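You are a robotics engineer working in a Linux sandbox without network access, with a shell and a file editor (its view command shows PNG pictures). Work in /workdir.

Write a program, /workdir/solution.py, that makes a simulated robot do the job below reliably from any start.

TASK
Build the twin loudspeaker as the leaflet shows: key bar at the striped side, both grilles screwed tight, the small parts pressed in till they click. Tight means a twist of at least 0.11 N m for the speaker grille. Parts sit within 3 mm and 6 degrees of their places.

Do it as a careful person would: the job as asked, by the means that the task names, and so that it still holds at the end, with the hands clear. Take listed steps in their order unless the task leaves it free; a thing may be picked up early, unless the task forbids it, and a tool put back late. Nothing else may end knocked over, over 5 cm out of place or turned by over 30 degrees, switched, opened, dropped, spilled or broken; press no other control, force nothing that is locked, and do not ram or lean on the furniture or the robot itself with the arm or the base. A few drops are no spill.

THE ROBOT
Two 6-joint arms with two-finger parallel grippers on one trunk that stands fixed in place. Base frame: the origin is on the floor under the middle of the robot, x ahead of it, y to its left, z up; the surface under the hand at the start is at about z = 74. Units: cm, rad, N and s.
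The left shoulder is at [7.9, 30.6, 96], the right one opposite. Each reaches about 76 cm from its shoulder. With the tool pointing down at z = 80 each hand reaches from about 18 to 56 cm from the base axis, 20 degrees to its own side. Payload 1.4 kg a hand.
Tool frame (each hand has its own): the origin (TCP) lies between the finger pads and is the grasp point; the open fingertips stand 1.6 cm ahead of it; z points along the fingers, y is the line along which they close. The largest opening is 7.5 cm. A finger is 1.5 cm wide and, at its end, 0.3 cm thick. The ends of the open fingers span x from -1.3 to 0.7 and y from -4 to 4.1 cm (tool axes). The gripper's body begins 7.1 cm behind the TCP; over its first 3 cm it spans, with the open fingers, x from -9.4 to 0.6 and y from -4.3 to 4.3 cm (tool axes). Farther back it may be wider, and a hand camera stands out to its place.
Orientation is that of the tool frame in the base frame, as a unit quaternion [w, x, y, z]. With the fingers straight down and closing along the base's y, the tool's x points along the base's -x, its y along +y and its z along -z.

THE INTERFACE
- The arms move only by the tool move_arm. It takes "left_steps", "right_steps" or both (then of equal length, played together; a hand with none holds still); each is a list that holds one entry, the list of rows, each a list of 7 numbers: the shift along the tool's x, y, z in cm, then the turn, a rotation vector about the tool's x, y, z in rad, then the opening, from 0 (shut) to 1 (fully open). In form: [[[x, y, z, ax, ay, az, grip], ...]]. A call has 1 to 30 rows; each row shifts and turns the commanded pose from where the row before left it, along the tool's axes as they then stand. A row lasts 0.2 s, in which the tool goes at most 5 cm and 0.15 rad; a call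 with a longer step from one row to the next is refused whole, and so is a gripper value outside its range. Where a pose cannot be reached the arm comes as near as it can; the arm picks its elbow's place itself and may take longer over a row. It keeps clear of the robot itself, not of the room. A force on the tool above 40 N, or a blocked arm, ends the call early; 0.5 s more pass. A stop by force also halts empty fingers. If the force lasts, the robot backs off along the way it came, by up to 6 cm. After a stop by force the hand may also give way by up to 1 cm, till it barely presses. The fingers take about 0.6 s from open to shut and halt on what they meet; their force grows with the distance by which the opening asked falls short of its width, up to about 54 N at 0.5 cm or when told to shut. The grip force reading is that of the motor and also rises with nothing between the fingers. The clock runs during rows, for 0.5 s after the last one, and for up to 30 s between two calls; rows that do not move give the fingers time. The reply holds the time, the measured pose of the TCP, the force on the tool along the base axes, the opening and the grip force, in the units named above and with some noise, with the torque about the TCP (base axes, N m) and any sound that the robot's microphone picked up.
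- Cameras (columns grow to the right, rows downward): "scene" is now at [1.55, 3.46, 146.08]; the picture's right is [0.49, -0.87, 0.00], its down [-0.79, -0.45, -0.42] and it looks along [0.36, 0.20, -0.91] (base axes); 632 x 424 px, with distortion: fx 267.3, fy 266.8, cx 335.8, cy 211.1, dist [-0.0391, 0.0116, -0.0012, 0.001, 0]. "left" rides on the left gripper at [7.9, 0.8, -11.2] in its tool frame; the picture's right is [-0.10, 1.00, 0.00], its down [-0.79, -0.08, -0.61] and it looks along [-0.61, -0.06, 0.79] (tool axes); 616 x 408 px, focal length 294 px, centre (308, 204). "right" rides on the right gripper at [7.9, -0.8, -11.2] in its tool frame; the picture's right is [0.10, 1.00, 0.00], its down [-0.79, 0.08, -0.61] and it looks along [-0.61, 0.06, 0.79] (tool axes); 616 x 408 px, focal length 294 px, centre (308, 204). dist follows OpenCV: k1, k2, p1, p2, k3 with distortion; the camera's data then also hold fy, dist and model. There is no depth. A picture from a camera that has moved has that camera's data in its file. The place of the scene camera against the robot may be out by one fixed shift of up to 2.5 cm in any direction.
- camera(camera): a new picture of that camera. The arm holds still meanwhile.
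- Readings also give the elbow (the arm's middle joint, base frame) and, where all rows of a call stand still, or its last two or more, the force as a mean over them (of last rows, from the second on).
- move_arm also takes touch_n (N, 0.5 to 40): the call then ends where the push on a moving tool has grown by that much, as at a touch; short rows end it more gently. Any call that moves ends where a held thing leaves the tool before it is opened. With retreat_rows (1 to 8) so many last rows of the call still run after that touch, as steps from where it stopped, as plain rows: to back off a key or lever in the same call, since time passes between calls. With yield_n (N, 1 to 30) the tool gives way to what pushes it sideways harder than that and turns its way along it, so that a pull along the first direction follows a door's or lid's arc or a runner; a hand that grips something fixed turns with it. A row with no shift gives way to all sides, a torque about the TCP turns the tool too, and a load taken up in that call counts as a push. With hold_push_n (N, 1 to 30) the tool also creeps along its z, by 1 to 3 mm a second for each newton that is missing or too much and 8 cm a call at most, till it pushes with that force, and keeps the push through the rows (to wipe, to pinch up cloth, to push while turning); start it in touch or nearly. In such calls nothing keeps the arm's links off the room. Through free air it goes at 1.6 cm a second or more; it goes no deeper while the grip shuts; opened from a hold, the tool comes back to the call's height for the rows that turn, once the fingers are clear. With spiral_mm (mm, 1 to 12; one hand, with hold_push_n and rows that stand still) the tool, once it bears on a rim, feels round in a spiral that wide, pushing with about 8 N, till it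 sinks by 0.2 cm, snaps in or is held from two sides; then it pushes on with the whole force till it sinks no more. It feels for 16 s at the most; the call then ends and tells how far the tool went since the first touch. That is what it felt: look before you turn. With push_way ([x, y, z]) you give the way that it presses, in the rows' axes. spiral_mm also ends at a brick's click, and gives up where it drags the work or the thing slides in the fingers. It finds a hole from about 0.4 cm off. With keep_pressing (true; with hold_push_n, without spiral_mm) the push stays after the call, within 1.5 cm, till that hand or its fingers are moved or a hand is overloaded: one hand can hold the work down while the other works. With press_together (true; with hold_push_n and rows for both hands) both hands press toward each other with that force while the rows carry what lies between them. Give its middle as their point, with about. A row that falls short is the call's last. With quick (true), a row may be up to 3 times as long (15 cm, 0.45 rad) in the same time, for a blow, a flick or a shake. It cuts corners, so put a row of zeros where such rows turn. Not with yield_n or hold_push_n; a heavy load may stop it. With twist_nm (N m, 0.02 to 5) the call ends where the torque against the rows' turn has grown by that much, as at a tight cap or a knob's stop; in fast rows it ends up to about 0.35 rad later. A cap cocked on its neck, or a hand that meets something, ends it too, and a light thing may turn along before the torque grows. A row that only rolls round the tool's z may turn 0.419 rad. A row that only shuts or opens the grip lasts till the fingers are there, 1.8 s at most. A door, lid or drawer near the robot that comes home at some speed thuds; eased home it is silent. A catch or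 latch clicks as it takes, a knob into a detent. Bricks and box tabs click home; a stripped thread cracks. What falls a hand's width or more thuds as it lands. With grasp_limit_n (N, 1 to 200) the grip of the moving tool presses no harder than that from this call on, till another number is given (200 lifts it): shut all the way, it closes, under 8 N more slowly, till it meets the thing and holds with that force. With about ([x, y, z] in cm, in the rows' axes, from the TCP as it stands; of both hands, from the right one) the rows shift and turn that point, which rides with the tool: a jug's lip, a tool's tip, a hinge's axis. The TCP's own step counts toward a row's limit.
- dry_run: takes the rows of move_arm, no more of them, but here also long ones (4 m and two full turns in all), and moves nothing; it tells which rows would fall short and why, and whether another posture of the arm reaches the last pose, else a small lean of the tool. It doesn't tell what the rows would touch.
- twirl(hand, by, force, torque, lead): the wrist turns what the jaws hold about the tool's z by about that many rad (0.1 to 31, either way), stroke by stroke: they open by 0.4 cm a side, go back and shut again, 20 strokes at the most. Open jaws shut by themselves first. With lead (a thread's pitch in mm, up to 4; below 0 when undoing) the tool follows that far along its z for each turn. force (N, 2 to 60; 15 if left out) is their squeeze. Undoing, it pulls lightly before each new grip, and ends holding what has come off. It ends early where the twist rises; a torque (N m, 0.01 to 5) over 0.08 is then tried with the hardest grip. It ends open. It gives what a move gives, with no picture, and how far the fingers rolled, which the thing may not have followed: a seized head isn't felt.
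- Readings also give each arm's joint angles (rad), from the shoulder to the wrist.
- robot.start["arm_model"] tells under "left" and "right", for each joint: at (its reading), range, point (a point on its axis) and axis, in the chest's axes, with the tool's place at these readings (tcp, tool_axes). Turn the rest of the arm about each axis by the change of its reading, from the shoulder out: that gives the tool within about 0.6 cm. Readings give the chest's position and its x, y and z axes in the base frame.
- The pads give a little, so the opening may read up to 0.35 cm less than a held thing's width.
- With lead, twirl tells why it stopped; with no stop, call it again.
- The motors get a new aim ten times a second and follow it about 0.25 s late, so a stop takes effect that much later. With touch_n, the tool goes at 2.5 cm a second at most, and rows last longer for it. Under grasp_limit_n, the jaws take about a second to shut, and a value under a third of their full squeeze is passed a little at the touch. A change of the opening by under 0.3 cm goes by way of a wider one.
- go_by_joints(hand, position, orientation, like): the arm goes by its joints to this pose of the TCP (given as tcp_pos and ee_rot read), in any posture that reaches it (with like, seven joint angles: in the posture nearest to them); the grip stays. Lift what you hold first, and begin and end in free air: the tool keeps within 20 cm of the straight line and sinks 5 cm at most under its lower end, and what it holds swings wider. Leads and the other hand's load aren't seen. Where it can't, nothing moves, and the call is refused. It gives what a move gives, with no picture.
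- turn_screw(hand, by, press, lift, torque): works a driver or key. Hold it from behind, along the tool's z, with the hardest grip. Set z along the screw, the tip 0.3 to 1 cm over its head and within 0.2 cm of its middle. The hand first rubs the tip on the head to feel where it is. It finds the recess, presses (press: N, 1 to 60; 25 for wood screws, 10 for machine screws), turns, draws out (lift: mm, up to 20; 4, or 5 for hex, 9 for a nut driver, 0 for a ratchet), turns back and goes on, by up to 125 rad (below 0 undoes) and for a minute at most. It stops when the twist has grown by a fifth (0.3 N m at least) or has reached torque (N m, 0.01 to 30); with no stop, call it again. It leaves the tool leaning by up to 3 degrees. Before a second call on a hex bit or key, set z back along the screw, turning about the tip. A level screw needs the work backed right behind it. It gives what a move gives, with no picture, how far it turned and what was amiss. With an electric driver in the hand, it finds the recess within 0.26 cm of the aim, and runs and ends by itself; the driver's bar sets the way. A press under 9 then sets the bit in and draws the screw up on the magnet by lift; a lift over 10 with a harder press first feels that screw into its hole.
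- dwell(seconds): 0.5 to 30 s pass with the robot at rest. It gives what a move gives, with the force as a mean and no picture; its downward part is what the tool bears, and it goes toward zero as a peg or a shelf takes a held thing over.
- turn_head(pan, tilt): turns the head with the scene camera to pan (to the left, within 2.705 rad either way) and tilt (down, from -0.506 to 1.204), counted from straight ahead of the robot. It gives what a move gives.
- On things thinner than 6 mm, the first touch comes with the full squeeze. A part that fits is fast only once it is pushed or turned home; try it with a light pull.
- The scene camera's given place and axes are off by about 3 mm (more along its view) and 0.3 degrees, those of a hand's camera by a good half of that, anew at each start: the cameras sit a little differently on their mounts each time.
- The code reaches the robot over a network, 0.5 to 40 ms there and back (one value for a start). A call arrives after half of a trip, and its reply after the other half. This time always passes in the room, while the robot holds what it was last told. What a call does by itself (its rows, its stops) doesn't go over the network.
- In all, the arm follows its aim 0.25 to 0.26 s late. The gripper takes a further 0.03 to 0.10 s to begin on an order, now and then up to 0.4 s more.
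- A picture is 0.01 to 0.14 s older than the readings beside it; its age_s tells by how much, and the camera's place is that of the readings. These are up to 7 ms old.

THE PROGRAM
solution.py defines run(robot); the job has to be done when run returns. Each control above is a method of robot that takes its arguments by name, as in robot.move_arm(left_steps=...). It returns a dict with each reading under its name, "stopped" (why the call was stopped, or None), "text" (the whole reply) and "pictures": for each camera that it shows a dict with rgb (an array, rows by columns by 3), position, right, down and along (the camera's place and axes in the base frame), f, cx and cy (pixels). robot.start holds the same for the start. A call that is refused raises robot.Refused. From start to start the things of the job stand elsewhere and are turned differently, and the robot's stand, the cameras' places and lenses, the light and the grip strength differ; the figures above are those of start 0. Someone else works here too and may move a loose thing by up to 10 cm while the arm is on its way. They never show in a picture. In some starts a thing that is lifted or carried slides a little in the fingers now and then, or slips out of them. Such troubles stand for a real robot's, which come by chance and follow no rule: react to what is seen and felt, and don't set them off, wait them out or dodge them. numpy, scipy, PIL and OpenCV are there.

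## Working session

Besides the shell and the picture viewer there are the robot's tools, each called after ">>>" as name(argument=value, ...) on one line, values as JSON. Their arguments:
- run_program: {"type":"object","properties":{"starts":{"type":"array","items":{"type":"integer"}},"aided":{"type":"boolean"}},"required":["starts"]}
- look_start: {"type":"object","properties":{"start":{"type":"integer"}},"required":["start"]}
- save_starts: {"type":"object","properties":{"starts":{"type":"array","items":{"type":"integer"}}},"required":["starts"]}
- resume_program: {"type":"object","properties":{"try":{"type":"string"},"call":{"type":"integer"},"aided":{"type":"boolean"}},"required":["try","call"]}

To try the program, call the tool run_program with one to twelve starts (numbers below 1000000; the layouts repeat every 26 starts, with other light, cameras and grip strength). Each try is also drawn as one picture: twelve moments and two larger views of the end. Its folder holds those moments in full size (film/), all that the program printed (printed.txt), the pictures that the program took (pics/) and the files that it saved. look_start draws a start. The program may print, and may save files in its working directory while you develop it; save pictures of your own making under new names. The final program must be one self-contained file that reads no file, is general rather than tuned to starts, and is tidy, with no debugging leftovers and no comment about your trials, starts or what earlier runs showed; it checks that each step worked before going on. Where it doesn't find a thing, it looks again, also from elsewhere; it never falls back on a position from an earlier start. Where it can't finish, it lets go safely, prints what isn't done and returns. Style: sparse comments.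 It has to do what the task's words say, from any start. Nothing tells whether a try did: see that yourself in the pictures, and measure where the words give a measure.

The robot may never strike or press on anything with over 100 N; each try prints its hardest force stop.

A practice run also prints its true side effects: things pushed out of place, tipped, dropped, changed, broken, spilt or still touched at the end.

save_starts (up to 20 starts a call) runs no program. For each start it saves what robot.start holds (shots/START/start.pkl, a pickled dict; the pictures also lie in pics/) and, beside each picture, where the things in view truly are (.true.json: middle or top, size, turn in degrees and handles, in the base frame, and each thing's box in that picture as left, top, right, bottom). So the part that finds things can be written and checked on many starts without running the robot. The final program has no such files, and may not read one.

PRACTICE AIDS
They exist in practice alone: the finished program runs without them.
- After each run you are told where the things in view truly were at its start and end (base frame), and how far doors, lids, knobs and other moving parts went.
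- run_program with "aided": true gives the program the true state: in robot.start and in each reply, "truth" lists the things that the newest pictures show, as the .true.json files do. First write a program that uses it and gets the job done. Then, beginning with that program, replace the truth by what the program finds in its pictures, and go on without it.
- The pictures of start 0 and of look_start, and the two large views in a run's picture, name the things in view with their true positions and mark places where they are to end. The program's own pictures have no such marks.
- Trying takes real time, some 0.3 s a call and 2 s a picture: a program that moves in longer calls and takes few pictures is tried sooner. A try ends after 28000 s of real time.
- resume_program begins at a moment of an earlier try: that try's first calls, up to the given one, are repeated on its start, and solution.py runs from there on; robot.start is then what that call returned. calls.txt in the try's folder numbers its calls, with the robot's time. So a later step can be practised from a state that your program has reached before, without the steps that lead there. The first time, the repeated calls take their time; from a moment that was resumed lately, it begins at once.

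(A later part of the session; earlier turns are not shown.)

```bash
cd /workdir; cat src/l_handle.py
```

```text
# ---------------------------------------------------------------- picking, placing and pressing

STEP, TURN_OPENING, THREAD = 0.13, 6.8, 3 * PI


def say(*words, **options):
    pass


class Handler(Planner):
    def move_to(self, arm, pose, speed=0.5):
        path = arm.line(pose)
        if path is None or not arm.lead(path, speed=speed):
            raise Trouble("the %s arm can't go straight on" % arm.side)

    def recognise(self, view, thing):
        if not (self.confirm(view, thing) if thing.name in SMALL and thing.parent is None else self.observe(view, thing).good):
            raise Lost(thing)

    def see_hosts(self, view, host):
        """Observe the case and what is built into it, up to host."""
        fits = [self.observe(view, t) for t in lineage(host)]
        say("   hosts", fits, [round(f.surprise) for f in fits], end="")
        if max(f.count for f in fits) > 25 and not any(f.good for f in fits) \
                and not any(self.follow(view, t) for t in lineage(host) if t.name in LARGE):
            raise Lost(lineage(host)[0])

    def grasp(self, thing, grip, force):
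        arm, up = grip.arm, way_out(thing.pose.R @ grip.tool.R)
        arm.grip = grip.opening / OPEN
        self.travel(arm, (thing.pose @ grip.tool).shifted(3 * up), True)
        view = arm.view()
        if thing.parent is None:
            self.see_large(view)
        else:
            self.see_hosts(view, thing.parent)
        self.recognise(view, thing)
        point, slack = grip.tool.inv(grip.point), (grip.opening - grip.width) / 2
        if slack < 0.55:
            high = (thing.pose @ grip.tool).shifted(1.2 * up)
            self.move_to(arm, high)
            arm.settle(high, [0.4 * slack, 0.4 * slack, 0.3], point=point, turn=0.02)
            arm.glide(thing.pose(grip.point) + 0.25 * up - arm.tool(point), point)
        else:
            self.move_to(arm, (thing.pose @ grip.tool).shifted(0.35 * up))
        within = 0.07 if thing.kind.size < 4 else 0.12
        for again in range(3):
            arm.settle(thing.pose @ grip.tool, within, point=point, turn=0.02)
            if again < 2:
                self.observe(arm.view(), thing)
                if np.abs(arm.tool(point) - thing.pose(grip.point)).max() < 1.3 * within:
                    break
        miss = arm.tool(point) - thing.pose(grip.point)
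        say("  grip miss", arm.tool.R.T @ miss * 10, end="")
        if norm(miss) > 0.45:
            raise Lost(thing)
        arm.set_grip(0, 6, grasp_limit_n=force)
        say("  width", arm.width, "of", grip.width, arm.reply[arm.side + "_gripper_force"], self.robot.n)
        if not -0.4 < arm.width - grip.width < 0.3 or arm.width < 0.1:
            arm.set_grip(grip.opening, 3)
            raise Lost(thing)

    def square_up(self, thing, grip):
        """The pads centre the thing and square it."""
        self.belief.loosen(thing.at, [0.04, 0.15, 0.03, 0.03, 0.015, 0.03 * bool(thing.kind.period)])
        local, way = thing.local, grip.tool.R[:, 1]
        rows = [np.r_[0, 1, 0, np.cross(local.R @ grip.point, [0, 1, 0])]]
        miss = [-local(grip.point)[1]]
        for axis in [UP] + [np.cross(UP, way)] * bool(thing.kind.period):
            rows.append(np.r_[0, 0, 0, np.cross(local.R @ axis, [0, 1, 0])])
            miss.append(-(local.R @ axis)[1])
        self.belief.know(self.belief.rows((thing.at, np.array(rows))), np.array(miss), [0.02, 0.015, 0.01][:len(rows)])

    def pick(self, thing, grip):
        arm = grip.arm
        self.failed_grips.append((arm, thing.pose @ grip.tool))
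        self.grasp(thing, grip, 50 if thing.kind.mass > 0.1 else 25)
        self.failed_grips.pop()
        thing.attach(arm)
        thing.shape, arm.held, arm.hold, arm.load = thing.kind.shape, thing, grip, thing.kind.mass
        self.square_up(thing, grip)
        arm.glide(1.2 * UP, thing.local.p)
        self.belief.loosen(thing.at, [0.03, 0.005, 0.03, 0.005, 0.03, 0.005])

    def let_go(self, arm, opening, host=None, push=0.0):
        """Ease off to a light push, open, and draw up."""
        if arm.held:
            arm.unload(host)
        arm.bear(push, [0, 0, TIP])
        arm.set_grip(opening, 3)
        arm.glide(1.2 * way_out(arm.tool.R), [0, 0, TIP])
        self.rise(arm, 1.5)

    def look_held(self, arm, host=None):
        """Look at the held thing, which may have slid between the pads, and at where it goes. Tells whether all is well."""
        view, thing = arm.view(), arm.held
        if host is None:
            self.see_large(view)
        else:
            self.see_hosts(view, host)
        others = self.covers(view, thing.centre, thing.kind.radius, thing)
        fit, kept = thing.sight(view, others, 0.35), self.belief.P.copy()
        if not fit.good or fit.match < 0.75 or fit.surprise > 15:
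            for across, swing in ((0.06, 0.12), (0.4, 0.25))[:1 if fit.good else 2]:
                self.belief.loosen(thing.at, [across, 0.01, across, 0.01, swing, 0.01])
                self.belief.loosen_along(thing.at, 0.4 * arm.tool.R[2] * [1, 0, 1])
                slid = thing.sight(view, others)
                if slid.good and slid.match > max(fit.match + 0.15, 0.55 if fit.good else 0.48):
                    say("   SLID", fit, end="")
                    fit = slid
                    break
            else:
                self.belief.P = kept
        if fit.good:
            thing.accept(view, fit)
        shown, whole = (view.outline(thing.shape, thing.pose, behind)[3].sum() for behind in (others, ()))
        say("   held", fit, "%.0f" % fit.surprise, thing.local.p, np.degrees(rotv(thing.pose.R)), "" if fit.good else "shown %.0f/%.0f" % (shown, whole), self.robot.n)
        return fit.good or shown < 0.65 * whole

    def carry(self, arm, goal, height, host=None):
        """Bring the held thing to a height over its goal, and look."""
        obstacles = self.obstacles()
        pts, room = self.carried_points(arm)
        tool = goal @ arm.held.local.inv
        while height < 8 and self.clearance(tool.shifted(height * UP)(pts), room, obstacles) < 0.9:
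            height += 0.5
        q = arm.joints(tool, 0.0)
        if q is None:
            raise Trouble("out of reach")
        self.travel(arm, self.raised(arm, q, height), True)
        self.look_held(arm, host)

    def set_down(self, arm, place):
        grip, thing = arm.hold, arm.held
        self.carry(arm, place.pose, 2.0)
        foot, level = thing.local(thing.kind.centre * [1, 1, 0]), place.pose @ thing.local.inv
        pts, room = arm.points(grip.width)
        for share in np.linspace(0, 1, 5):
            R = rotm(share * (place.pose @ grip.tool).minus(level)[3:]) @ level.R
            tool = Pose(level(foot) - R @ foot, R)
            tool.p[2] += TABLE - tool(thing.local(thing.kind.hull))[:, 2].min() if share else 0
            spare = (tool(pts)[:, 2] - room).min() - TABLE
            if spare > -0.12:
                break
        tool.p[2] += max(-spare - 0.1, 0)
        self.move_to(arm, tool.shifted(0.5 * UP))
        arm.settle(tool.shifted(0.3 * UP), [0.4, 0.4, 0.15], point=foot, turn=0.012)
        arm.glide((tool(foot)[2] - arm.tool(foot)[2] - 0.3) * UP, foot)
        say('  set down', (arm.tool(foot) - tool(foot)) * 10, np.degrees(rotv(thing.pose.R @ place.pose.R.T)))
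        self.let_go(arm, place.opening)
        turn = wrap(heading(thing.pose.R @ grip.tool.R) - heading(place.pose.R @ grip.tool.R))
        thing.put(thing.kind.resting(*thing.centre[:2], rz(turn) @ place.pose.R), 0.3)
        self.recognise(arm.view(), thing)

    def rake(self, thing):
        """Draw a part that is too far off for a grip nearer, and see where it has got to."""
        arm, tool = self.raking(thing)[:2]
        arm.grip = 0.0
        self.travel(arm, tool.shifted(3.5 * UP), True)
        self.observe(arm.view(), thing, 0.35)
        plan, top = self.raking(thing), thing.pose(thing.kind.hull)[:, 2].max()
        if plan and norm(plan[1].minus(tool)[3:]) < 0.3:
            arm, tool, tip, behind = plan
            back, obstacles, way = -rz(bearing(arm, thing.centre)[0])[:, 0], self.obstacles(thing), 2.5
            while behind and way < 6 and min(self.hand_gap(arm, tool.shifted((way + 1) * back - 0.5 * UP), 0, obstacles, False),
                                             self.room_at([(thing.centre + (way + 1) * back)[:2]], thing)[0] - thing.kind.radius) > 0.3:
                way += 1
            over = tool.shifted((top + 0.5 - tool(tip)[2]) * UP)
            self.move_to(arm, over.shifted(0.3 * UP))
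            arm.settle(over, 0.2, point=tip, turn=0.04)
            arm.glide(tool(tip) - arm.tool(tip) - 0.2 * UP, tip)
            say("rake", thing, behind, "pitch %.0f" % np.degrees(np.arccos(-tool.R[2, 2])), tip, "depth %.1f" % ((thing.centre - tool(tip)) @ back), way, arm.tool(tip) - tool(tip), arm.force, self.robot.n, arm.view() and "")
            push = 2.5 if behind else 6
            arm.bear(push, tip)
            arm.lead(arm.line(tool.shifted(way * back)) or [arm.q], push, speed=0.15)
            say("  drawn", arm.tool(tip) - tool(tip), arm.force, self.robot.n, arm.view() and "")
            arm.bear(0, tip)
            self.rise(arm, 4)
            thing.put(thing.pose.shifted((way - 1.5) * back), 1.0)
        arm.set_grip(OPEN)
        thing.sure = False
        self.inspect(19)

    def look_past(self, arm, over, host):
        """A large part hides where it goes, so hold it aside, to the left and right, and look."""
        pts, room = self.carried_points(arm)
        for side in (2.5, -2.5):
            for back in (3.5, 2.0, 0.0):
                pose = over.shifted(side * over.R[:, 1] + back * unit(over.R[:, 0] * [1, 1, 0]))
                if arm.line(pose) and self.clearance(pose(pts), room, self.obstacles()) > 0.6:
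                    self.move_to(arm, pose)
                    self.look_held(arm, host)
                    break

    def lay_in(self, arm, host, local):
        """Lead a plate corner first into its seat, up against both walls, and lay it down."""
        def spot(height, inset):
            return host.pose(local(corner + [-side * inset, inset, height]))

        def tool(pose, height, inset):
            return (host.pose @ pose @ thing.local.inv).shifted(spot(height, inset) - spot(0, 0))

        thing = arm.held
        for side in (1, -1, 1, -1):
            corner = np.array([10.94 * side, -5.44, 0])
            tipped = local @ Pose(corner, rotm([0.046, 0.023 * side, 0])) @ Pose(-corner)
            for again in range(2):
                point, q = thing.local(corner), arm.joints(tool(tipped, 0.33, -0.11), 0.0)
                if q is None:
                    raise Trouble("out of reach")
                q[SMOOTH] += np.linalg.solve(arm.leverage(q, point)[:3, SMOOTH], spot(1.0, 0.25) - spot(0.33, -0.11))
                if not again:
                    self.move_to(arm, arm.model(q)[0], 0.25)
                arm.settle(arm.model(q)[0], [0.1, 0.1, 0.15], point=point, turn=np.array([0.01, 0.01, 0.007]))
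                if not again and not self.look_held(arm, host):
                    raise Trouble("the %s has shifted in the fingers" % thing.name)
            for height, inset in ((0.33, 0.25), (0.33, -0.28), (-0.05, -0.28)):
                arm.glide(spot(height, inset) - thing.pose(corner), point)
                say("  corner", (local.inv(host.pose.inv(thing.pose(corner))) - corner) * [-10 * side, 10, 10], np.degrees((host.pose.inv @ thing.pose).minus(local)[3:]), self.robot.n)
            self.move_to(arm, tool(local, -0.1, -0.15), 0.15)
            arm.bear(2, thing.local.p)
            off = (host.pose.inv @ thing.pose).minus(local)
            say("  laid", off[:3] * 10, np.degrees(off[3:]), arm.force, self.robot.n)
            if off[2] + 10.94 * abs(off[4]) + 5.44 * abs(off[3]) < 0.38:
                return
            self.move_to(arm, tool(local, 1.4, 0), 0.25)
            host.stir(0.1, 0.008)
            self.look_held(arm, host)
        raise Trouble("the %s doesn't go in" % thing.name)

    def enter(self, arm, place, seat, local):
        """Lead the held thing into its seat as far as the fingers let it."""
        thing, host, clicks = arm.held, seat.host, arm.clicks

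        def goal(height):
            return (host.pose @ local @ thing.local.inv).shifted(height * UP)

        def miss():
            return thing.pose.minus(host.pose @ local)

        def gone_in(force):
            """The readings run ahead of the hand by 0.3 mm for each newton that it presses."""
            return arm.clicks > clicks or miss()[2] < seat.depth - min(0.35, 0.5 * (seat.depth - max(low, 0.15 * bool(seat.press)))) - 0.03 * force

        self.carry(arm, host.pose @ local, seat.depth + 1.5, host)
        if norm(thing.local.inv.minus(arm.hold.tool) * [1, 1, 1, 4, 4, 4]) > 0.6:
            arm.hold.tool = thing.local.inv
            anew = self.place(arm.hold, host.pose @ local, self.obstacles(thing), seat.short + 0.1)
            if anew is None or pitch_of(goal(0).R) > seat.lean + 0.4:
                raise Trouble("the %s has shifted in the fingers" % thing.name)
            place.short, place.opening = anew.short, anew.opening
        if thing.name in LARGE:
            self.look_past(arm, goal(seat.depth + 0.9), host)
            return self.lay_in(arm, host, local)
        low = max(seat.depth - 0.75, place.short - 0.15)
        fine, lean = np.clip(0.7 * seat.play, 0.05, 0.1), 0.022 if thing.kind.size < 4.5 else 0.012
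        turn = np.array([lean, lean, np.clip(0.5 * seat.play / thing.kind.radius, 0.005, 0.02) if thing.kind.period else 0.1])
        self.move_to(arm, goal(seat.depth + 0.6))
        away = unit((place.pose.p - arm.tool(arm.mount.p)) * [1, 1, 0])
        for aside in np.outer([0, 0, -0.12, 0.12, -0.24, 0.24], away):
            for again in range(3):
                arm.settle(goal(seat.depth + 0.25).shifted(aside), [fine, fine, 0.11], point=thing.local.p, turn=turn)
                if again < 2:
                    seen = self.look_held(arm, host)
                    if again and not seen:
                        raise Trouble("the %s has shifted in the fingers" % thing.name)
                    if seen and np.abs(miss()[:2] - aside[:2]).max() < 1.2 * fine and (np.abs(miss()[3:]) < 1.3 * turn).all():
                        break
            say("  aligned", miss()[:3] * 10, np.degrees(miss()[3:]), self.robot.n)
            arm.glide(low * UP + aside - miss()[:3], thing.local.p)
            say("  lowered", miss()[:3] * 10, np.degrees(miss()[3:]), "to", low * 10, self.robot.n)
            for force in (0, 4, 7) if seat.press else (0, 3.5):
                if force:
                    arm.bear(force, thing.local.p)
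                    say("  urged", force, miss()[:3] * 10, self.robot.n)
                inside = place.short > seat.depth - 0.3 or gone_in(force)
                if inside:
                    break
            else:
                arm.bear(0.5, thing.local.p)
                self.belief.loosen(thing.at, [0.03, 0.005, 0.03, 0.005, 0.005, 0.005])
                lineage(host)[0].stir(0.04, 0.003)
                self.look_held(arm, host)
                inside = gone_in(2)
            if inside:
                if miss()[2] > place.short + 0.9:
                    self.move_to(arm, goal(place.short + 0.3).shifted(miss()[:3] * [0.5, 0.5, 0]), 0.15)
                if low > place.short and miss()[2] > place.short + 0.1 * bool(force):
                    arm.glide((place.short - 0.2 - miss()[2]) * UP, thing.local.p)
                    say("  down", miss()[:3] * 10, np.degrees(miss()[3:]), self.robot.n)
                return
            if seat.play < 0.1 and 0 < miss()[2] - seat.depth < 0.4:
                self.belief.loosen_along(thing.at, 0.15 * unit(thing.local.p - arm.mount.p))
                self.belief.know((thing.errors() - carried(host.pose.p, thing.pose.p) @ host.errors())[2:3],
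                                 [seat.depth - miss()[2]], [0.05])
            say("  blocked", miss()[:3] * 10, np.degrees(miss()[3:]), self.robot.n)
            arm.glide((seat.depth + 0.35 - miss()[2]) * UP, thing.local.p)
        raise Trouble("the %s doesn't go in" % thing.name)

    def insert(self, arm, place, seat):
        """Leave the held thing in its seat: a grille with a first turn, a part that clicks in pushed as far as the fingers go."""
        thing, clicks = arm.held, arm.clicks
        thing.home = seat.host.pose.inv @ place.pose
        self.enter(arm, place, seat, thing.home)
        for force in (3,) if not seat.press or place.short > 0.05 else (6, 12, 18):
            if arm.clicks == clicks:
                arm.bear(force, thing.local.p)
                say("  bore", force, thing.pose.minus(seat.host.pose @ thing.home)[:3] * 10, arm.force, self.robot.n)
        if seat.thread:
            thing.turned = self.stroke(arm, thing, 1, most=9)[0]
        elif arm.clicks > clicks:
            self.let_go(arm, place.opening, seat.host, 3.0)
        else:
            if seat.press and thing.pose.minus(seat.pose)[2] < 0.25:
                arm.bear(0, thing.local.p)
                arm.glide(0.15 * UP, thing.local.p)
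            self.let_go(arm, place.opening, seat.host)
        thing.clicked = arm.clicks > clicks
        thing.shape = SEATED.get(thing.name, thing.shape)

    def make_fast(self, arm, thing, seat):
        """Screw or press home a part that lies in its seat, and check it."""
        if seat.thread:
            arm = self.screw(thing, seat)
        for again in range(3 * bool(seat.press)):
            if not thing.clicked:
                self.check_seated(arm, thing, seat, 0.6 * seat.depth)
            elif again:
                break
            arm = self.press(thing, seat)
        if seat.press and not thing.clicked:
            raise Trouble("the %s doesn't click" % thing.name)
        self.check_seated(arm, thing, seat)

    def locate(self, thing):
        """Pin down a part on the case by looking from several sides."""
        eyes, good = [], 0
        self.belief.reset(thing.at, [0.4, 0.4, 0.5, 0.15, 0.15, 0.15 * bool(thing.kind.period) + 0.01])
        while good < 3:
            view = len(eyes) < 5 and self.look_at(thing.centre, 16 + thing.kind.size / 2, eyes, thing)
            if not view:
                raise Lost(thing)
            eyes.append(view.cam.p)
            self.see_hosts(view, thing.parent)
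            if not good:
                others, matches, starts = self.covers(view, thing.centre, thing.kind.radius, thing), [], (thing.local, thing.home)
                for thing.local in starts:
                    matches.append(thing.sight(view, others).match)
                thing.local = starts[np.argmax(matches)]
            fit = self.observe(view, thing, 0.5)
            good += fit.good
            say("  locate", fit, thing.local.p, np.degrees(rotv(thing.local.R)), self.robot.n)

    @staticmethod
    def in_line(thing, proud, local=None):
        local = local or thing.local
        off = local.minus(thing.home)
        angle = norm(off[3:]) if thing.kind.period else local.tilt
        return norm(off[:2]) < 0.25 and off[2] < 0.22 + proud and angle < 0.085 + 0.12 / thing.kind.size + 0.2 * proud

    def check_seated(self, arm, thing, seat, proud=0.0):
        """See that a part lies in its seat, or in line with it and so much higher at the most."""
        view, fits, local = arm.view() if arm else self.look_at(thing.centre, 20, thing=thing), [], thing.home
        if view is None:
            raise Lost(thing)
        swing = 1 / thing.kind.radius if thing.kind.period else 0.01
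        snug = [0.6 * seat.play, 0.6 * seat.play, 0.04 + 0.4 * proud, 0.008 + 0.03 * proud, 0.008 + 0.03 * proud, 0.6 * seat.play * swing]
        lineage(seat.host)[0].stir(0.08, 0.006)
        self.see_hosts(view, seat.host)
        thing.local = local.shifted((0.4 * proud - seat.thread) * UP)
        for sigma in ([0.3, 0.3, 0.4, 0.08, 0.08, 0.3 * swing], snug):
            self.belief.reset(thing.at, sigma)
            fits.append(thing.sight(view, self.covers(view, thing.centre, thing.kind.radius, thing), 0.4))
        say("  seated?", fits, [round(f.surprise) for f in fits], [((seat.host.pose.inv @ f.pose).minus(local) * [10, 10, 10, 57, 57, 57]).round(1) for f in fits], self.robot.n)
        seen = seat.host.pose.inv @ fits[0].pose
        if thing.clicked or fits[1].good and fits[0].match - fits[1].match < (0.12 if self.in_line(thing, proud, seen) else 0.03):
            return thing.accept(view, fits[1]) if proud and fits[1].good else None
        if fits[0].good:
            thing.local = seen
        self.locate(thing)
        if not self.in_line(thing, proud):
            raise Trouble("the %s sits askew" % thing.name)

    def press(self, thing, seat):
        """Push a part home with the fingertips."""
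        height, span = seat.press
        spot, obstacles, options = thing.pose([0, 0, height]), self.obstacles(thing), []
        for arm in self.arms:
            for turn in (heading(arm.tool.R), *(bearing(arm, spot)[0] + np.array(TURNS))):
                for pitch in (0.08, 0.17, 0.32, 0.46, 0.6):
                    point = np.array([np.interp(pitch, [0.08, 0.25], [0.07, 0.45]), 0, 1.54])
                    R = stance(turn, pitch)
                    tool = Pose(spot - R @ point, R)
                    cost = self.strain(arm, tool) + 0.3 * norm(tool.minus(arm.tool)[3:]) + (arm not in self.unparked)
                    options.append((cost, arm, tool, point))
        for cost, arm, tool, point in sorted(options, key=lambda o: o[0]):
            if cost < np.inf and self.hand_gap(arm, tool.shifted(-0.2 * UP), span, obstacles) > 0.1:
                break
        else:
            raise Trouble("no way to press the " + thing.name)
        arm.grip, clicks = span / OPEN, arm.clicks - thing.clicked
        if norm(tool.minus(arm.tool) * [1, 1, 0.5, 5, 5, 5]) > 3:
            self.travel(arm, tool.shifted(2.5 * UP), True)
            view = arm.view()
            self.see_hosts(view, seat.host)
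            self.observe(view, thing)
        else:
            arm.set_grip(span, 3)
        tool = Pose(thing.pose([0, 0, height]) - tool.R @ point, tool.R)
        self.move_to(arm, tool.shifted(0.6 * UP))
        arm.settle(tool.shifted(0.4 * UP), [0.08, 0.08, 0.2], point=point, turn=0.03)
        arm.glide(tool(point) - arm.tool(point) - 0.35 * UP, point)
        for force in (2, 7, 13, 20, 27):
            if arm.clicks <= clicks or force <= (13 if thing.clicked else 7):
                low = seat.pose([0, 0, height])[2] - arm.tool(point)[2]
                if force == 7 and low < -0.2:
                    arm.glide((low - 0.3) * UP, point)
                arm.bear(force, point)
                say("  pressed", force, (arm.tool(point) - seat.pose([0, 0, height])) * 10, arm.force, self.robot.n)
        arm.bear(0, point)
        arm.grip = 3 / OPEN
        self.rise(arm, 2.5)
        thing.clicked = arm.clicks > clicks
        return arm

    def sweep(self, arm, tool, thing, way, obstacles):
        """Readings that turn the tool about a grille's axis, clockwise for way 1, as far as the hand is free."""
        axis, out = thing.pose.p, []
        for angle in np.arange(20) * STEP:
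            pose = Pose(axis, rz(-way * angle)) @ Pose(-axis) @ tool
            q = arm.joints(pose, 0.06)
            if q is None or out and self.hand_gap(arm, pose, TURN_OPENING, obstacles) < 0.12:
                break
            out.append(q)
        return out

    def turning_grip(self, thing, way):
        point, _, width, reach = thing.kind.grips[0]
        spot, obstacles, best = thing.pose(point), self.obstacles(thing), (np.inf, None)
        for arm in self.arms:
            for pitch in (0, 0.17, 0.32):
                for turn in np.arange(-2.0, 2.01, STEP):
                    R = stance(bearing(arm, spot)[0] + turn, pitch)
                    tool = Pose(spot - R @ [0.05 + 0.25 * np.sin(pitch), 0, reach], R)
                    cost = 0.4 * self.strain(arm, tool) + 3 * pitch + 0.3 * (arm not in self.unparked)
                    if cost - 20 * STEP < best[0] and self.hand_gap(arm, tool, TURN_OPENING, obstacles) > 0.17:
                        steps = len(self.sweep(arm, tool, thing, way, obstacles))
                        if steps > 3 and cost - steps * STEP < best[0]:
                            best = cost - steps * STEP, Grip(arm, thing.pose.inv @ tool, point, width, 0)
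        if best[1] is None:
            raise Trouble("no room to turn the grille")
        best[1].opening = TURN_OPENING
        return best[1]

    def stroke(self, arm, thing, way, fine=False, most=20):
        """Turn the gripped grille, and let go. Tells how far it went and whether it has come tight."""
        path, point = self.sweep(arm, arm.tool, thing, way, self.obstacles(thing))[:most], arm.tool.inv(thing.centre)
        aims = [arm.neutral(b) + np.clip((b - a) / np.radians(0.1), -1, 1) * arm.friction(b) + arm.spring(b, -3 * (1 + way) / 2 * UP, point)
                for a, b in zip(path, path[1:])]
        done, tight, twists = 0, False, thing.twists
        while done < len(aims) and not tight:
            leg = aims[done:done + (1 if fine else 3)]
            done += len(leg)
            if not arm.play(leg, speed=0.4):
                break
            twists.append(way * arm.twist)
            extra = np.array(twists[-3:]) - np.median(twists[:-3] or twists)
            tight = way > 0 and len(twists) > 5 and (extra.min() > 0.1 and extra.mean() > 0.15 or extra[1:].min() > 0.26)
        say("  stroke %.0f" % np.degrees(done * STEP), np.array(twists[-12:]), arm.width, self.robot.n)
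        self.let_go(arm, TURN_OPENING, self.named("baffle")[0])
        self.named("case")[0].stir(*((0.25, 0.03) if tight else (0.06, 0.005)))
        return done * STEP, tight

    def screw(self, thing, seat):
        """Turn a grille on its collar till its twist rises. The pads slip before the case turns. Tells the last hand at it."""
        stalls = 0
        while thing.turned < THREAD + 5 and stalls < 2:
            thing.local = thing.home.shifted(-seat.thread * min(thing.turned / THREAD, 1) * UP)
            self.belief.reset(thing.at, [0.06, 0.06, 0.06, 0.01, 0.01, 0.001])
            grip = self.turning_grip(thing, 1)
            self.grasp(thing, grip, 13 if thing.turned < THREAD + 1.2 and not stalls else 19)
            more, tight = self.stroke(grip.arm, thing, 1, fine=thing.turned > THREAD - 2.6)
            thing.turned += max(more, STEP)
            say("  turned %.0f" % np.degrees(thing.turned), tight)
            if tight and thing.turned > THREAD - 1.5:
                return grip.arm
            stalls += tight
        thing.turned = min(thing.turned, THREAD) + 1
        while thing.turned > 0:
            grip = self.turning_grip(thing, -1)
            self.grasp(thing, grip, 25)
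            thing.turned -= max(self.stroke(grip.arm, thing, -1)[0], STEP)
        thing.local, thing.turned, thing.twists = thing.home, 0.0, []
        raise Trouble("the grille's thread hasn't taken")
```

```bash
cd /workdir; cat src/m_job.py; cat dev/t5.py dev/t2.py
```

```text
# ---------------------------------------------------------------- the job

FLOOR = 0.57


class Job(Handler):
    plan = ()

    def seats(self):
        """The leaflet's steps, one after the other."""
        case = self.named("case")[0]
        board, baffle = Seat("amplifier", case, (4.8, -1.4, 0.92), 0.76, 0.06), Seat("baffle", case, (0, 0, DECK), 0.6, 0.11)
        out = [Seat("pad", case, (x, 3.8, FLOOR), 0.76, 0.2) for x in (-5, 5)]
        out += [Seat("battery", case, (-4.8, -1.4, FLOOR), 0.8, 0.18), board,
                Seat("radio", board, (*SOCKET, 0.3), 0.53, 0.04, (1.38, 0)), baffle]
        out += [Seat("rivet", baffle, (*p, 0.55 - 1.355), 1.305, 0.06, (1.98, 0)) for p in POSTS]
        out += [Seat("driver", baffle, (*c, 0.5 - 2.31), 0.42, 0.11) for c in COLLARS]
        out += [Seat("grille", baffle, (*c, 0.92), 0.15, 0.1, thread=0.3) for c in COLLARS]
        out += [Seat("tube", baffle, (0, -0.5, 0.5 - 2.8), 2.8, 0.05, (3.4, 1.85)),
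                Seat("tweeter", baffle, (0, 3.3, 0.5 - 1.11), 1.11, 0.05, (1.73, 1.85))]
        return out + [Seat(name, baffle, (KEYS[name], -3.8, 1.4 - 0.82), 0.82, 0.06, (2.15 if name == "knob" else 1.55, 0))
                      for name in ("knob", "yellow", "white", "red")]

    def missing(self, names=KINDS):
        return [name for name in names if name != "leaflet" and len(self.named(name)) < KINDS[name].count]

    def sweep_table(self, names, least, region=True):
        """Look where the least has been seen so far, till nothing is missing or that is no longer worth it."""
        reach = np.min([norm(CELLS[:, :2] - shoulder(side)[:2]) for side in SIDES], 0)
        free, eyes = (self.inland(CELLS) > 1) & (reach < 79) & region, []
        for t in self.things:
            if t.name in LARGE:
                Q = t.pose.inv(CELLS)[:, :2]
                free &= ((Q < t.kind.hull.min(0)[:2] - 1) | (Q > t.kind.hull.max(0)[:2] + 1)).any(1)
        cells = CELLS[free]
        apart = norm(cells[:, None] - cells)
        while self.missing(names) and len(eyes) < 24:
            worth = self.unseen[free] * (2 + np.exp(-(apart / 9) ** 2) @ self.unseen[free]) ** 0.5
            if worth.max(initial=0) < least:
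                return
            point = cells[np.argmax(worth - (0.01 * norm(cells - eyes[-1]) if eyes else 0))]
            say("search", self.missing(names), point, "%.2f" % worth.max())
            view = self.look_at(point, 26, eyes)
            self.unseen[norm(CELLS - point) < 5] *= 0.4
            if view:
                eyes.append(view.cam.p)
                self.scan(view, 42)
                self.inspect()

    def doubt_surplus(self):
        for t in self.things:
            t.sure &= t.parent is not None or t.name in LARGE or len(self.named(t.name)) <= t.kind.count
        self.inspect(17)

    def search(self, names, spot=None, least=0.25):
        """Look in ever more places till none of these kinds is missing."""
        if spot is not None:
            self.unseen = np.maximum(self.unseen, 0.15 + np.exp(-(norm(CELLS - spot) / 11) ** 2))
            self.sweep_table(names, 1.0, norm(CELLS - spot) < 16)
        for pan in (0, 0.55, -0.55):
            if self.missing(names):
                self.survey(pan)
                self.inspect()
        self.doubt_surplus()
        self.sweep_table(names, least)

    def refind(self, thing):
        """Find a large thing again after it has moved."""
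        for pan in (0, 0.4, -0.4):
            for arm in self.arms:
                self.park(arm)
            self.robot.turn_head(pan=pan, tilt=1.0)
            thing.attach(None)
            thing.put(flat(*thing.pose.p[:2], thing.pose.yaw), 5.0, 0.3)
            if self.observe(self.head.view(), thing, 0.35).good:
                thing.stir(0.3, 0.02)
                view = self.look_at(thing.centre, 30, thing=thing)
                if view and self.observe(view, thing).good:
                    break
        thing.astray = False

    def put_away(self, arm):
        """Set down what the hand holds on a free spot."""
        thing, obstacles = arm.held, self.obstacles()
        arm.hold.tool = thing.local.inv
        for R in thing.kind.rests:
            for _, spot, yaw in self.spots(thing, [arm])[:30]:
                for turn in np.arange(6) * PI / 3 if yaw is None else (yaw,):
                    place = self.placing(arm.hold, thing.kind, thing.kind.resting(*spot, rz(turn) @ R), obstacles)
                    if place:
                        return self.set_down(arm, place)
        raise Trouble("no place to put the %s down" % thing.name)

    def recover(self, lost):
        """Get the hands free, and find out where a thing has got to."""
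        for arm in self.arms:
            if arm in self.unparked:
                self.rise(arm, 3)
            if arm.held:
                self.put_away(arm)
        if lost in self.things and lost.parent is not None:
            try:
                return self.locate(lost)
            except Lost as error:
                if error.args[0] is not lost:
                    raise
        if lost is not None and lost.name in LARGE:
            self.refind(lost)
        elif lost in self.things:
            self.forget(lost)
            self.search([lost.name], lost.centre)

    def attempt(self, step, *details):
        lost, failed = [], False
        for _ in range(12):
            try:
                while failed:
                    self.recover(lost[-1] if lost else None)
                    lost = lost[:-1]
                    failed = bool(lost)
                for thing in [t for t in self.things if t.astray and t.parent is None]:
                    self.refind(thing)
                return step(*details)
            except Lost as error:
                print("Looking for the %s again." % error.args[0].name)
                say(traceback.format_exc(-2), self.robot.n)
                lost, failed = lost + [error.args[0]] * (error.args[0] not in lost), True
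            except Trouble as error:
                if "nowhere" in str(error): raise
                print("Trying again: %s." % error)
                say(traceback.format_exc(-2), self.robot.n)
                failed = True
        raise Trouble("a step keeps failing")

    def shift(self, thing, grip, place):
        if grip is None:
            raise Trouble("no way to move the %s" % thing.name)
        say("shift", thing, grip.arm.side, "pitch %.0f" % np.degrees(pitch_of(thing.pose.R @ grip.tool.R)), place.pose.p, "tilt %.0f" % np.degrees(place.pose.tilt))
        self.pick(thing, grip)
        self.set_down(grip.arm, place)

    def bring_case(self):
        case = self.named("case")[0]
        here, inside = case.local, [seat for seat in self.plan if seat.on is case and self.named(seat.name)]
        for cost, pose, blocking in self.bench_spots(case)[:60]:
            case.local = pose
            handy = all(self.accessible(seat, self.obstacles(*self.named(seat.name), *blocking)) for seat in inside)
            case.local = here
            if not handy:
                continue
            if pose is here:
                return
            if self.choose(case, pose, obstacles=self.obstacles(case, *blocking))[1]:
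                say("case to", pose.p, np.degrees(pose.yaw), blocking, "cost %.1f" % cost)
                for thing in blocking:
                    self.shift(thing, *self.staging(thing, None, pose)[1:])
                return self.shift(case, *self.choose(case, pose)[1:])
        raise Trouble("no place for the case")

    def make_room(self, thing):
        """Draw a part that can't be gripped nearer, or have another look at it and its neighbours and move one away."""
        def neighbours():
            return sorted((t for t in self.things if t.name in SMALL and t.parent is None and norm(t.centre - spot) < 10),
                          key=lambda t: norm(t.centre - spot) - t.kind.radius)

        spot = thing.centre
        if min(bearing(arm, spot)[1] for arm in self.arms) > 60 and self.raking(thing):
            return self.rake(thing)
        count = len(neighbours())
        for t in neighbours():
            t.sure = False
        self.inspect(19)
        if len(neighbours()) == count:
            for t in neighbours():
                grip, place = self.staging(t)[1:]
                if grip:
                    return self.shift(t, grip, place)

    def fetch(self, seat):
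        """Pick up a part for a seat, by way of other spots if it is far off or lies badly. Tells the hand and the place."""
        moves = 0
        for _ in range(9):
            for again in range(2):
                if all(t.fitted for t in self.named(seat.name)):
                    self.unseen = np.maximum(self.unseen, 0.4 * again)
                    self.search([seat.name])
            loose = [t for t in self.named(seat.name) if not t.fitted]
            loose = [t for t in loose if t.parent is not None] or loose
            if not loose:
                raise Trouble("the %s is nowhere to be seen" % seat.name)
            cost, grip, place, thing = min([(*self.choose(t, seat.pose, seat.short, lean=seat.lean), t) for t in loose], key=lambda p: p[0])
            if cost > 3.5 + moves:
                detour = min([(*self.staging(t, seat), t) for t in loose], key=lambda p: p[0])
                if detour[0] + 1.5 < cost:
                    self.shift(detour[3], *detour[1:3])
                    moves += 1
                    continue
                if grip is None:
                    self.make_room(thing)
                    continue
            say("fit", thing, grip.arm.side, "pitch %.0f" % np.degrees(pitch_of(thing.pose.R @ grip.tool.R)), "cost %.1f short %.1f" % (cost, place.short))
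            local = seat.host.pose.inv @ place.pose
            self.pick(thing, grip)
            place.pose = seat.host.pose @ local
            return grip.arm, place
        raise Trouble("no way to fit the " + seat.name)

    def fit(self, seat):
        begun = [t for t in self.named(seat.name) if t.parent is seat.host and not t.fitted
                 and (t.turned > 0 if seat.thread else t.clicked or self.in_line(t, 0.6 * seat.depth * bool(seat.press)))]
        if begun:
            arm, thing = None, begun[0]
        else:
            arm, place = self.fetch(seat)
            thing = arm.held
            self.insert(arm, place, seat)
        self.make_fast(arm, thing, seat)
        thing.local = thing.home.shifted(-seat.thread * UP)
        self.belief.reset(thing.at, [0.6 * seat.play, 0.6 * seat.play, 0.03, 0.003, 0.003, 0.6 * seat.play / thing.kind.radius])
        thing.fitted, seat.thing = True, thing

    def get_bearings(self):
        """Find the large things and calibrate the arms on them. Tells whether they stood still meanwhile."""
        surveys = [self.survey(pan) for pan in (0, 0.4, -0.4) if self.missing(LARGE)]
        if not self.named("case") or not self.named("baffle"):
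            return False
        large = [t for t in self.things if t.name in ("case", "baffle", "rack")]
        x, y = np.mean([t.centre[:2] for t in large], 0)
        self.robot.turn_head(pan=float(np.arctan2(y, x)), tilt=1.0)
        before = self.head.view()
        where, good = self.taken(before, large, 2), all(self.calibrate(arm, 6) for arm in self.arms[::-1])
        for thing in large:
            eyes = []
            while good and thing.kind.period > PI and not thing.sure:
                view = len(eyes) < 5 and self.look_at(thing.centre, 25, eyes, thing)
                good = bool(view)
                if view:
                    eyes.append(view.cam.p)
                    self.see_large(view)
        for arm in self.arms:
            self.park(arm)
        self.head.place_camera(surveys[0])
        self.find_table(surveys[0])
        change = cv2.blur(self.head.view().soft - before.soft, (3, 3))[where]
        say("bearings", good, (np.abs(change - np.median(change, 0)).max(1) > 20).sum(), self.robot.n)
        return good and (np.abs(change - np.median(change, 0)).max(1) > 20).sum() < 40

    def get_ready(self):
        for arm in self.arms:
            arm.find_fingers(arm.view(self.robot.start["pictures"][arm.side]))
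        blank = self.belief.x.copy(), self.belief.P.copy()
        for _ in range(4):
            self.belief.restart(*blank)
            if self.get_bearings():
                break
        else:
            raise Trouble("the case and the baffle can't be made out")
        self.inspect()
        self.search(SMALL, least=1.9)
        self.plan, self.wary = self.seats(), True

    def build(self):
        self.get_ready()
        self.attempt(self.bring_case)
        for seat in self.plan:
            self.attempt(self.fit, seat)

    def finish(self):
        for arm in self.arms:
            try:
                if arm.held:
                    self.rise(arm, 3)
                    self.put_away(arm)
                self.park(arm)
            except (Trouble, Lost, self.robot.Refused) as error:
                print("The %s hand isn't clear: %s." % (arm.side, error))


def run(robot):
    job = Job(robot)
    try:
        job.build()
    except (Trouble, Lost, robot.Refused) as error:
        print("Stopped: %s." % error)
    job.finish()
    undone = [seat.name for seat in job.plan if seat.thing is None] if job.plan else ["all parts"]
    print("Not fitted: %s." % ", ".join(undone) if undone else "The loudspeaker is built.")
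def run(robot):
    robot=Spy(robot);W=Job(robot)
    def far(t): return min(bearing(a,t.centre)[1] for a in W.arms)
    def tell(name,c): print('TRUTH',[(u['name'][:8],u['centre'],u['yaw'],u.get('tilt',0)) for u in robot.truth if NAME.get(u['name'])==name and norm(np.array(u['centre'])-c)<14])
    try:
        keep=Job.search;Job.search=lambda *a,**k:None
        W.get_ready();print(W.things);save(W,'inspected');done=[]
        for t in sorted(W.things,key=lambda t:-far(t)):
            if t.name in SMALL and far(t)>62 and len(done)<3 and t.name not in done and t in W.things and W.raking(t):
                print('FAR',t,far(t),robot.n);name,c=t.name,t.centre;done.append(name);tell(name,c)
                try:
                    for i in range(5):
                        W.rake(t);tell(name,c)
                        t=min(W.named(name),key=lambda u:norm(u.centre-c));print('now',t,'far %.1f tilt %.0f'%(far(t),np.degrees(t.pose.tilt)))
                        if norm(t.centre-c)>14: break
                        cost,g,p=W.staging(t)
                        if g:
                            if i or len(done)==1: W.shift(t,g,p);print('SHIFTED',t)
                            break
                except (Lost,Trouble,ValueError,TypeError): traceback.print_exc(-2);W.recover(None)
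        W.finish();save(W,'end')
    except Exception: traceback.print_exc();save(W,'failed')
    flush()
class Cap(Exception): pass
def run(robot):
    robot=Spy(robot);W=Job(robot)
    _f=globals()['flush']
    def capped():
        _f()
        if time.time()-T0>2900 and not getattr(W,'capped',0): W.capped=1;raise Cap()
    globals()['flush']=capped
    try:
        W.get_ready();print(W.things)
        print({k:len(W.named(k))-K.count for k,K in KINDS.items() if len(W.named(k))!=K.count},[(t,round(np.degrees(t.pose.tilt))) for t in W.things if t.pose.tilt>.1]);save(W,'inspected')
        W.attempt(W.bring_case);save(W,'case')
        for seat in W.plan:
            try: W.attempt(W.fit,seat);save(W,seat.name)
            except Trouble:
                traceback.print_exc();save(W,'failed '+seat.name)
                if seat.name in('amplifier','baffle'): raise
                W.recover(None)
        W.finish();save(W,'end')
    except Exception: traceback.print_exc();save(W,'failed')
    flush()
```

```bash
cd /workdir; cat src/f_arm.py
```

```text
# ---------------------------------------------------------------- an arm

MOUNT, ZERO, GIVE, STAND, SLACK, WANDER = slice(0, 6), slice(6, 12), slice(12, 18), slice(18, 23), slice(23, 29), slice(29, 35)
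WANDER_SIGMA = np.radians([0.07, 0.07, 0.1, 0.12, 0.08, 0.12])
BACKLASH = np.radians([0.125, 0.01, 0.01, 0.02, 0.05, 0.03])
STIFFNESS = np.array([80.0, 80, 80, 10, 10, 10])
SMOOTH = [1, 3, 4]


class Trouble(Exception):
    """A step can't be done as planned."""


class Lost(Exception):
    """A thing isn't where it was thought to be."""


class Arm:
    """Tracks the aim that the robot holds, and models where the hand truly is for a joint reading."""

    def __init__(self, robot, side, belief):
        self.robot, self.side, self.belief = robot, side, belief
        self.at = belief.block(np.r_[0.15, 0.15, 0.18, [0.0025] * 3, 0.016, 0.022, 0.016, 0.05, 0.035, 0.05, 0, 0.003, 0.004, 0.012, 0.012, 0.012,
                                     [0.3] * 3, 0.015, 0.02, 0.35 * BACKLASH, WANDER_SIGMA])
        self.x[SLACK], self.x[GIVE] = BACKLASH, [0, 0.002, 0.002, 0.011, 0.011, 0.011]
        self.q, self.slack, self.bias, self.drag, self.load = None, np.zeros(6), np.zeros(6), np.zeros(6), 0.0
        self.grip, self.held, self.hold, self.told, self.adrift, self.clicks = 1.0, None, None, [], True, 0
        self.note(robot.start)
        self.aim = self.q.copy()
        self.body, self.room = body_points(side)

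    @property
    def x(self):
        return self.belief.x[self.at]

    @property
    def mount(self):
        return cam_mount(self.side).nudged(self.x[MOUNT])

    @property
    def tool(self):
        return self.model(self.q)[0]

    pose = tool

    def errors(self):
        return self.belief.rows((self.at, self.model(self.q)[1]))

    def points(self, width=None, load=None):
        """Points of the hand, and of a load in the tool's frame, with the room that each needs."""
        more = finger_points(self.width if width is None else width)
        if load is not None:
            more = np.r_[more, load]
        return np.r_[self.body, more], np.r_[self.room, np.zeros(len(more))]

    def doubt(self):
        return np.sqrt(np.linalg.eigvalsh(self.belief.spread(self.errors()[:3]))[-1])

    def torques(self, q):
        pts, axes, tool = chain(self.side, q)
        spots = [(pts[1] + pts[2]) / 2, (pts[2] + pts[3]) / 2, (pts[3] + pts[4]) / 2,
                 tool([-4.4, 0, -15]), tool([-4, 0, -9]), tool.p]
        mass = np.triu(np.ones((6, 6)), -1) * [1.3, 1.0, 0.45, 0.4, 0.7, self.load]
        lever = mass @ spots - mass.sum(1)[:, None] * pts
        return 0.0981 * (lever[:, 0] * axes[:, 1] - lever[:, 1] * axes[:, 0])

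    def stand(self):
        x, p = self.x[STAND], shoulder(self.side)
        return Pose(p + x[:3], rotm([x[3], x[4], 0])) @ Pose(-p)

    def bent(self, q):
        x = self.x
        return x[ZERO] + x[GIVE] * self.torques(q) - x[SLACK] * self.slack + x[WANDER]

    def model(self, q):
        """The tool's true pose, and how it changes with the arm's errors."""
        pts, axes, tool = chain(self.side, q + self.bent(q))
        J = np.vstack([np.cross(axes, tool.p - pts).T, axes.T])
        A = np.c_[np.zeros((6, 6)), J, J * self.torques(q), carried(pts[0], tool.p)[:, :5], -J * self.slack, J]
        return self.stand() @ tool, A

    def joints(self, pose, margin=0.03):
        """The readings at which the tool truly has this pose, or None."""
        true = ik(self.side, self.stand().inv @ pose)
        if true is None:
            return None
        q = true - self.bent(true - self.x[ZERO])
        return q if np.all(q > Q_LO + margin) and np.all(q < Q_HI - margin) and q[2] > BEND + 0.23 + 2 * margin else None

    def note(self, reply):
        q = np.delete(reply[self.side + "_joint angles"], 2)
        self.read = Pose(reply[self.side + "_tcp_pos"],
                         Rotation.from_quat(np.roll(reply[self.side + "_ee_rot"], -1)).as_matrix())
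        J = jacobian(self.side, q)
        noise = np.diag(np.square([8, 8, 8, 0.7, 0.7, 0.7]))
        self.moved(q + J.T @ np.linalg.solve(J @ J.T + noise, self.read.minus(fk(self.side, q))))
        self.width, self.force = reply[self.side + "_gripper_width"], np.array(reply[self.side + "_force"])
        self.reply, self.twist = reply, reply[self.side + "_ft_torque"][2]
        sounds = " ".join(line for line in reply["text"].split("\n") if line.startswith("heard"))
        self.clicks += sounds.count("snap") + sounds.count("click") - sounds.count("pop")

    def moved(self, q):
        if self.q is not None:
            step = q - self.q
            self.slack = np.clip(self.slack + step / BACKLASH, -1, 1)
            at = slice(self.at.start + WANDER.start, self.at.stop)
            self.belief.fade(at, np.exp(-norm(step) / 0.5 - 0.03 * min(norm(step) / 0.005, 1)), WANDER_SIGMA)
        self.q = q

    def view(self, pic=None):
        """A picture of the hand's camera, placed as the model has it."""
        view = View(pic or self.robot.camera(camera=self.side)["pictures"][self.side])
        read = view.told @ cam_mount(self.side).inv
        self.told.append(self.read.minus(read))
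        read = read.nudged(np.median(self.told, 0))
        J = jacobian(self.side, self.q)
        self.moved(self.q + J.T @ np.linalg.solve(J @ J.T + np.eye(6) * 0.01, read.minus(fk(self.side, self.q))))
        view.blind, view.owner = gripper_mask(view, self.mount, self.width), self
        self.place_camera(view)
        return view

    def place_camera(self, view):
        tool, A = self.model(self.q)
        view.cam = tool @ self.mount
        A = carried(tool.p, view.cam.p) @ A
        A[:, MOUNT] = np.kron(np.eye(2), tool.R)
        view.errors = self.at, A

    def find_fingers(self, view):
        """Learn how the camera sits on the hand from where it sees the fingers."""
        blind, view.blind, view.cam = view.blind, np.zeros_like(view.blind), self.mount
        view.blind[284:] = True
        G = self.belief.rows((slice(self.at.start, self.at.start + 6), -carried(view.cam.p, np.zeros(3))))
        S = self.belief.spread(G) + np.diag(np.square([0.015, 0.008, 0.015, 0.001, 0.001, 0.001]))
        fit = seek(view, finger_shape(self.width), Pose(), np.linalg.inv(S), 11, reaches=(4, 3, 2, 1.5, 1.5))
        if fit.match > 0.6:
            self.belief.learn(G, S, fit.pose.minus(Pose()), fit.info)
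        view.blind = gripper_mask(view, self.mount, self.width)
        self.place_camera(view)
        return fit.match > 0.6

    def friction(self, q):
        """How far each joint trails its aim."""
        t = np.abs(self.torques(q))
        return np.radians([0.15, 0.1 + 0.068 * t[1], 0.07 + 0.045 * t[2], 0.22 + 0.1 * t[3], 0.3, 0.24]) * (1 + self.drag)

    def spring(self, q, force, point):
        """How far each joint's aim must lie ahead for a point of the tool to exert a force."""
        pts, axes, tool = chain(self.side, q + self.bent(q))
        return np.cross(axes, tool(point) - pts) @ force / 100 / STIFFNESS

    def neutral(self, q):
        """The aim at which the joints rest at q without help from their friction."""
        if self.held is None:
            return q + self.bias
        return q + self.bias + self.spring(q, 9.81 * self.load * UP, self.held.local(self.held.kind.centre))

    def row(self, a, b, grip):
        step = a.inv @ b
        return [*map(float, step.p), *map(float, rotv(step.R)), float(grip)]

    def send(self, rows, **options):
        """Play rows. Tells whether the robot's aim has followed them all."""
        self.note(self.robot.move_arm(**{self.side + "_steps": [rows]}, **options))
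        short = self.reply["stopped"] or "out of reach" in self.reply["text"]
        if short:
            self.aim = self.q.copy()
            self.adrift |= "is now the measured one" not in self.reply["text"]
        if self.held and self.width < max(self.hold.width - 0.6, 0.6 * self.hold.width):
            raise Lost(self.unload(None))
        return not short

    def unload(self, host):
        thing, self.held, self.hold, self.load = self.held, None, None, 0.0
        thing.attach(host)
        return thing

    def play(self, path, speed=1.0, rest=0, **options):
        """Lead the aim through joint positions. Tells whether it got to the last one."""
        path = [np.clip(q, np.maximum(Q_LO + 0.01, [-9, -9, BEND + 0.08, -9, -9, -9]), Q_HI - 0.01) for q in path]
        rows, pose = [], fk(self.side, self.aim)
        for a, b in zip([self.aim] + path, path):
            v = jacobian(self.side, (a + b) / 2) @ (b - a)
            pace = min(speed, np.interp(min(a[2], b[2]) - BEND, [0.3, 0.7], [0.2, 1]))
            n = int(max(norm(v[:3]) / 4.9, norm(v[3:]) / 0.147, abs(b[2] - a[2]) / 0.2) / pace) + 1
            while True:
                poses = [pose] + [fk(self.side, a + (b - a) * (i + 1) / n) for i in range(n)]
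                leg = np.array([self.row(p, r, self.grip) for p, r in zip(poses, poses[1:])])
                if norm(leg[:, :3]).max() < 4.95 * speed and norm(leg[:, 3:6]).max() < 0.149:
                    break
                n += 1
            rows, pose = rows + leg.tolist(), poses[-1]
        rows += [self.row(pose, pose, self.grip)] * rest
        if not all(self.send(rows[i:i + 30], **options) for i in range(0, len(rows), 30)):
            return False
        self.aim = path[-1]
        return True

    def resync(self, q):
        """In free air: give the robot its aim anew. The rows' sum drifts, and some stops leave it unknown."""
        pose = fk(self.side, q)
        try:
            self.note(self.robot.go_by_joints(hand=self.side, position=pose.p.tolist(), like=np.insert(q, 2, 0).tolist(),
                                              orientation=np.roll(Rotation.from_matrix(pose.R).as_quat(), 1).tolist()))
        except self.robot.Refused:
            return
        self.aim, self.adrift = q, bool(self.reply["stopped"])

    def lead(self, path, push=0.0, **options):
        """Like play, for readings to be reached, while the fingertips push down: the aim runs ahead by the joints' friction."""
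        aims, way = [], np.clip((self.aim - self.neutral(self.q)) / self.friction(self.q), -1, 1)
        for a, b in zip([self.q] + path, path):
            way = np.clip(way + (b - a) / np.radians(0.1), -1, 1) * (np.abs(b - a) > np.radians(0.03))
            aims.append(self.neutral(b) + way * self.friction(b) + self.spring(b, -push * UP, [0, 0, TIP]))
        return self.play(aims, **options)

    def line(self, goal, start=None, step=1.5):
        """Readings along a straight way of the tool, or None."""
        start = start or self.tool
        d = goal.minus(start)
        n = int(max(norm(d[:3]) / step, norm(d[3:]) / 0.14)) + 1
        path = [self.joints(start.nudged(d * (i + 1) / n), 0.0) for i in range(n)]
        return None if any(q is None for q in path) else path

    def poised(self, step):
        """The aim at which the joints are about to take this step, and the others rest."""
        lag, way = self.aim - self.neutral(self.q), np.sign(step)
        play = self.friction(self.q)
        return self.neutral(self.q) + np.where(step == 0, 0.3 * np.clip(lag, -play, play), way * np.clip(lag * way, play, 2.5 * play))

    def leverage(self, q, point):
        tool, A = self.model(q)
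        return carried(tool.p, tool(point)) @ A[:, ZERO]

    def settle(self, goal, within, tries=8, point=(0, 0, 0), turn=0.012):
        """Creep till a point of the tool is within so much of its place. Small errors are left to the wrist."""
        weight = 1 / np.r_[np.zeros(3) + within, np.zeros(3) + turn]
        for left in range(tries, -1, -1):
            miss = np.r_[goal(point) - self.tool(point), goal.minus(self.tool)[3:]] * weight
            if np.abs(miss).max() < 1 or not left:
                break
            step, before = self.fewest_joints(self.leverage(self.q, point) * weight[:, None], miss), self.q
            if not self.play([self.poised(step) + step]):
                raise Trouble("the %s arm was stopped" % self.side)
            way, play = np.sign(step), self.friction(self.q)
            more = np.clip((self.aim - self.neutral(self.q)) / play - way, -0.6, 0.6) * ((self.q - before) * way > 0.002)
            self.bias = np.clip(self.bias + 0.08 * more * play, -0.5 * play, 0.5 * play)
            self.drag = np.clip(self.drag + 0.12 * more * way, -0.4, 0.8)
        return np.abs(miss).max()

    @staticmethod
    def fewest_joints(J, miss):
        """The step that removes most of the miss, given that each joint that moves lands a little off."""
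        scatter = norm(J, 0) * np.radians([0.09, 0.12, 0.3, 0.13, 0.12, 0.12])
        best = np.inf, None
        for n in range(1, 64):
            use = np.array([n >> j & 1 for j in range(6)], bool)
            step = np.zeros(6)
            step[use] = np.linalg.solve(J[:, use].T @ J[:, use] + np.eye(use.sum()) / 0.04 ** 2, J[:, use].T @ miss)
            cost = norm(miss - J @ step) ** 2 + 0.5 * (scatter[use] ** 2).sum()
            if cost < best[0]:
                best = cost, step
        return best[1]

    def glide(self, shift, point):
        """A short straight move of a point of the tool. The elbow, which sticks and jerks, stays out of it."""
        n = int(norm(shift) / 0.3) + 1
        steps = np.zeros((n + 1, 6))
        for i in range(n):
            steps[i + 1] = steps[i]
            steps[i + 1, SMOOTH] += np.linalg.solve(self.leverage(self.q + steps[i], point)[:3, SMOOTH], shift / n)
        steps *= np.abs(steps[-1]) > np.radians(0.06)
        return self.play(list(self.poised(steps[-1]) + steps))

    def bear(self, force, point):
        """In touch with something: press straight down on it with so many newtons."""
        ahead = self.spring(self.q, -force * UP, point)
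        aim = self.neutral(self.q) + ahead + 0.5 * np.clip(ahead, -self.friction(self.q), self.friction(self.q))
        return self.play(list(np.linspace(self.aim, aim, 5)[1:]), rest=1)

    def set_grip(self, width, rest=1, **options):
        self.grip = float(np.clip(width / OPEN, 0, 1))
        return self.send([[0.0] * 6 + [self.grip]] * rest, **options)
```

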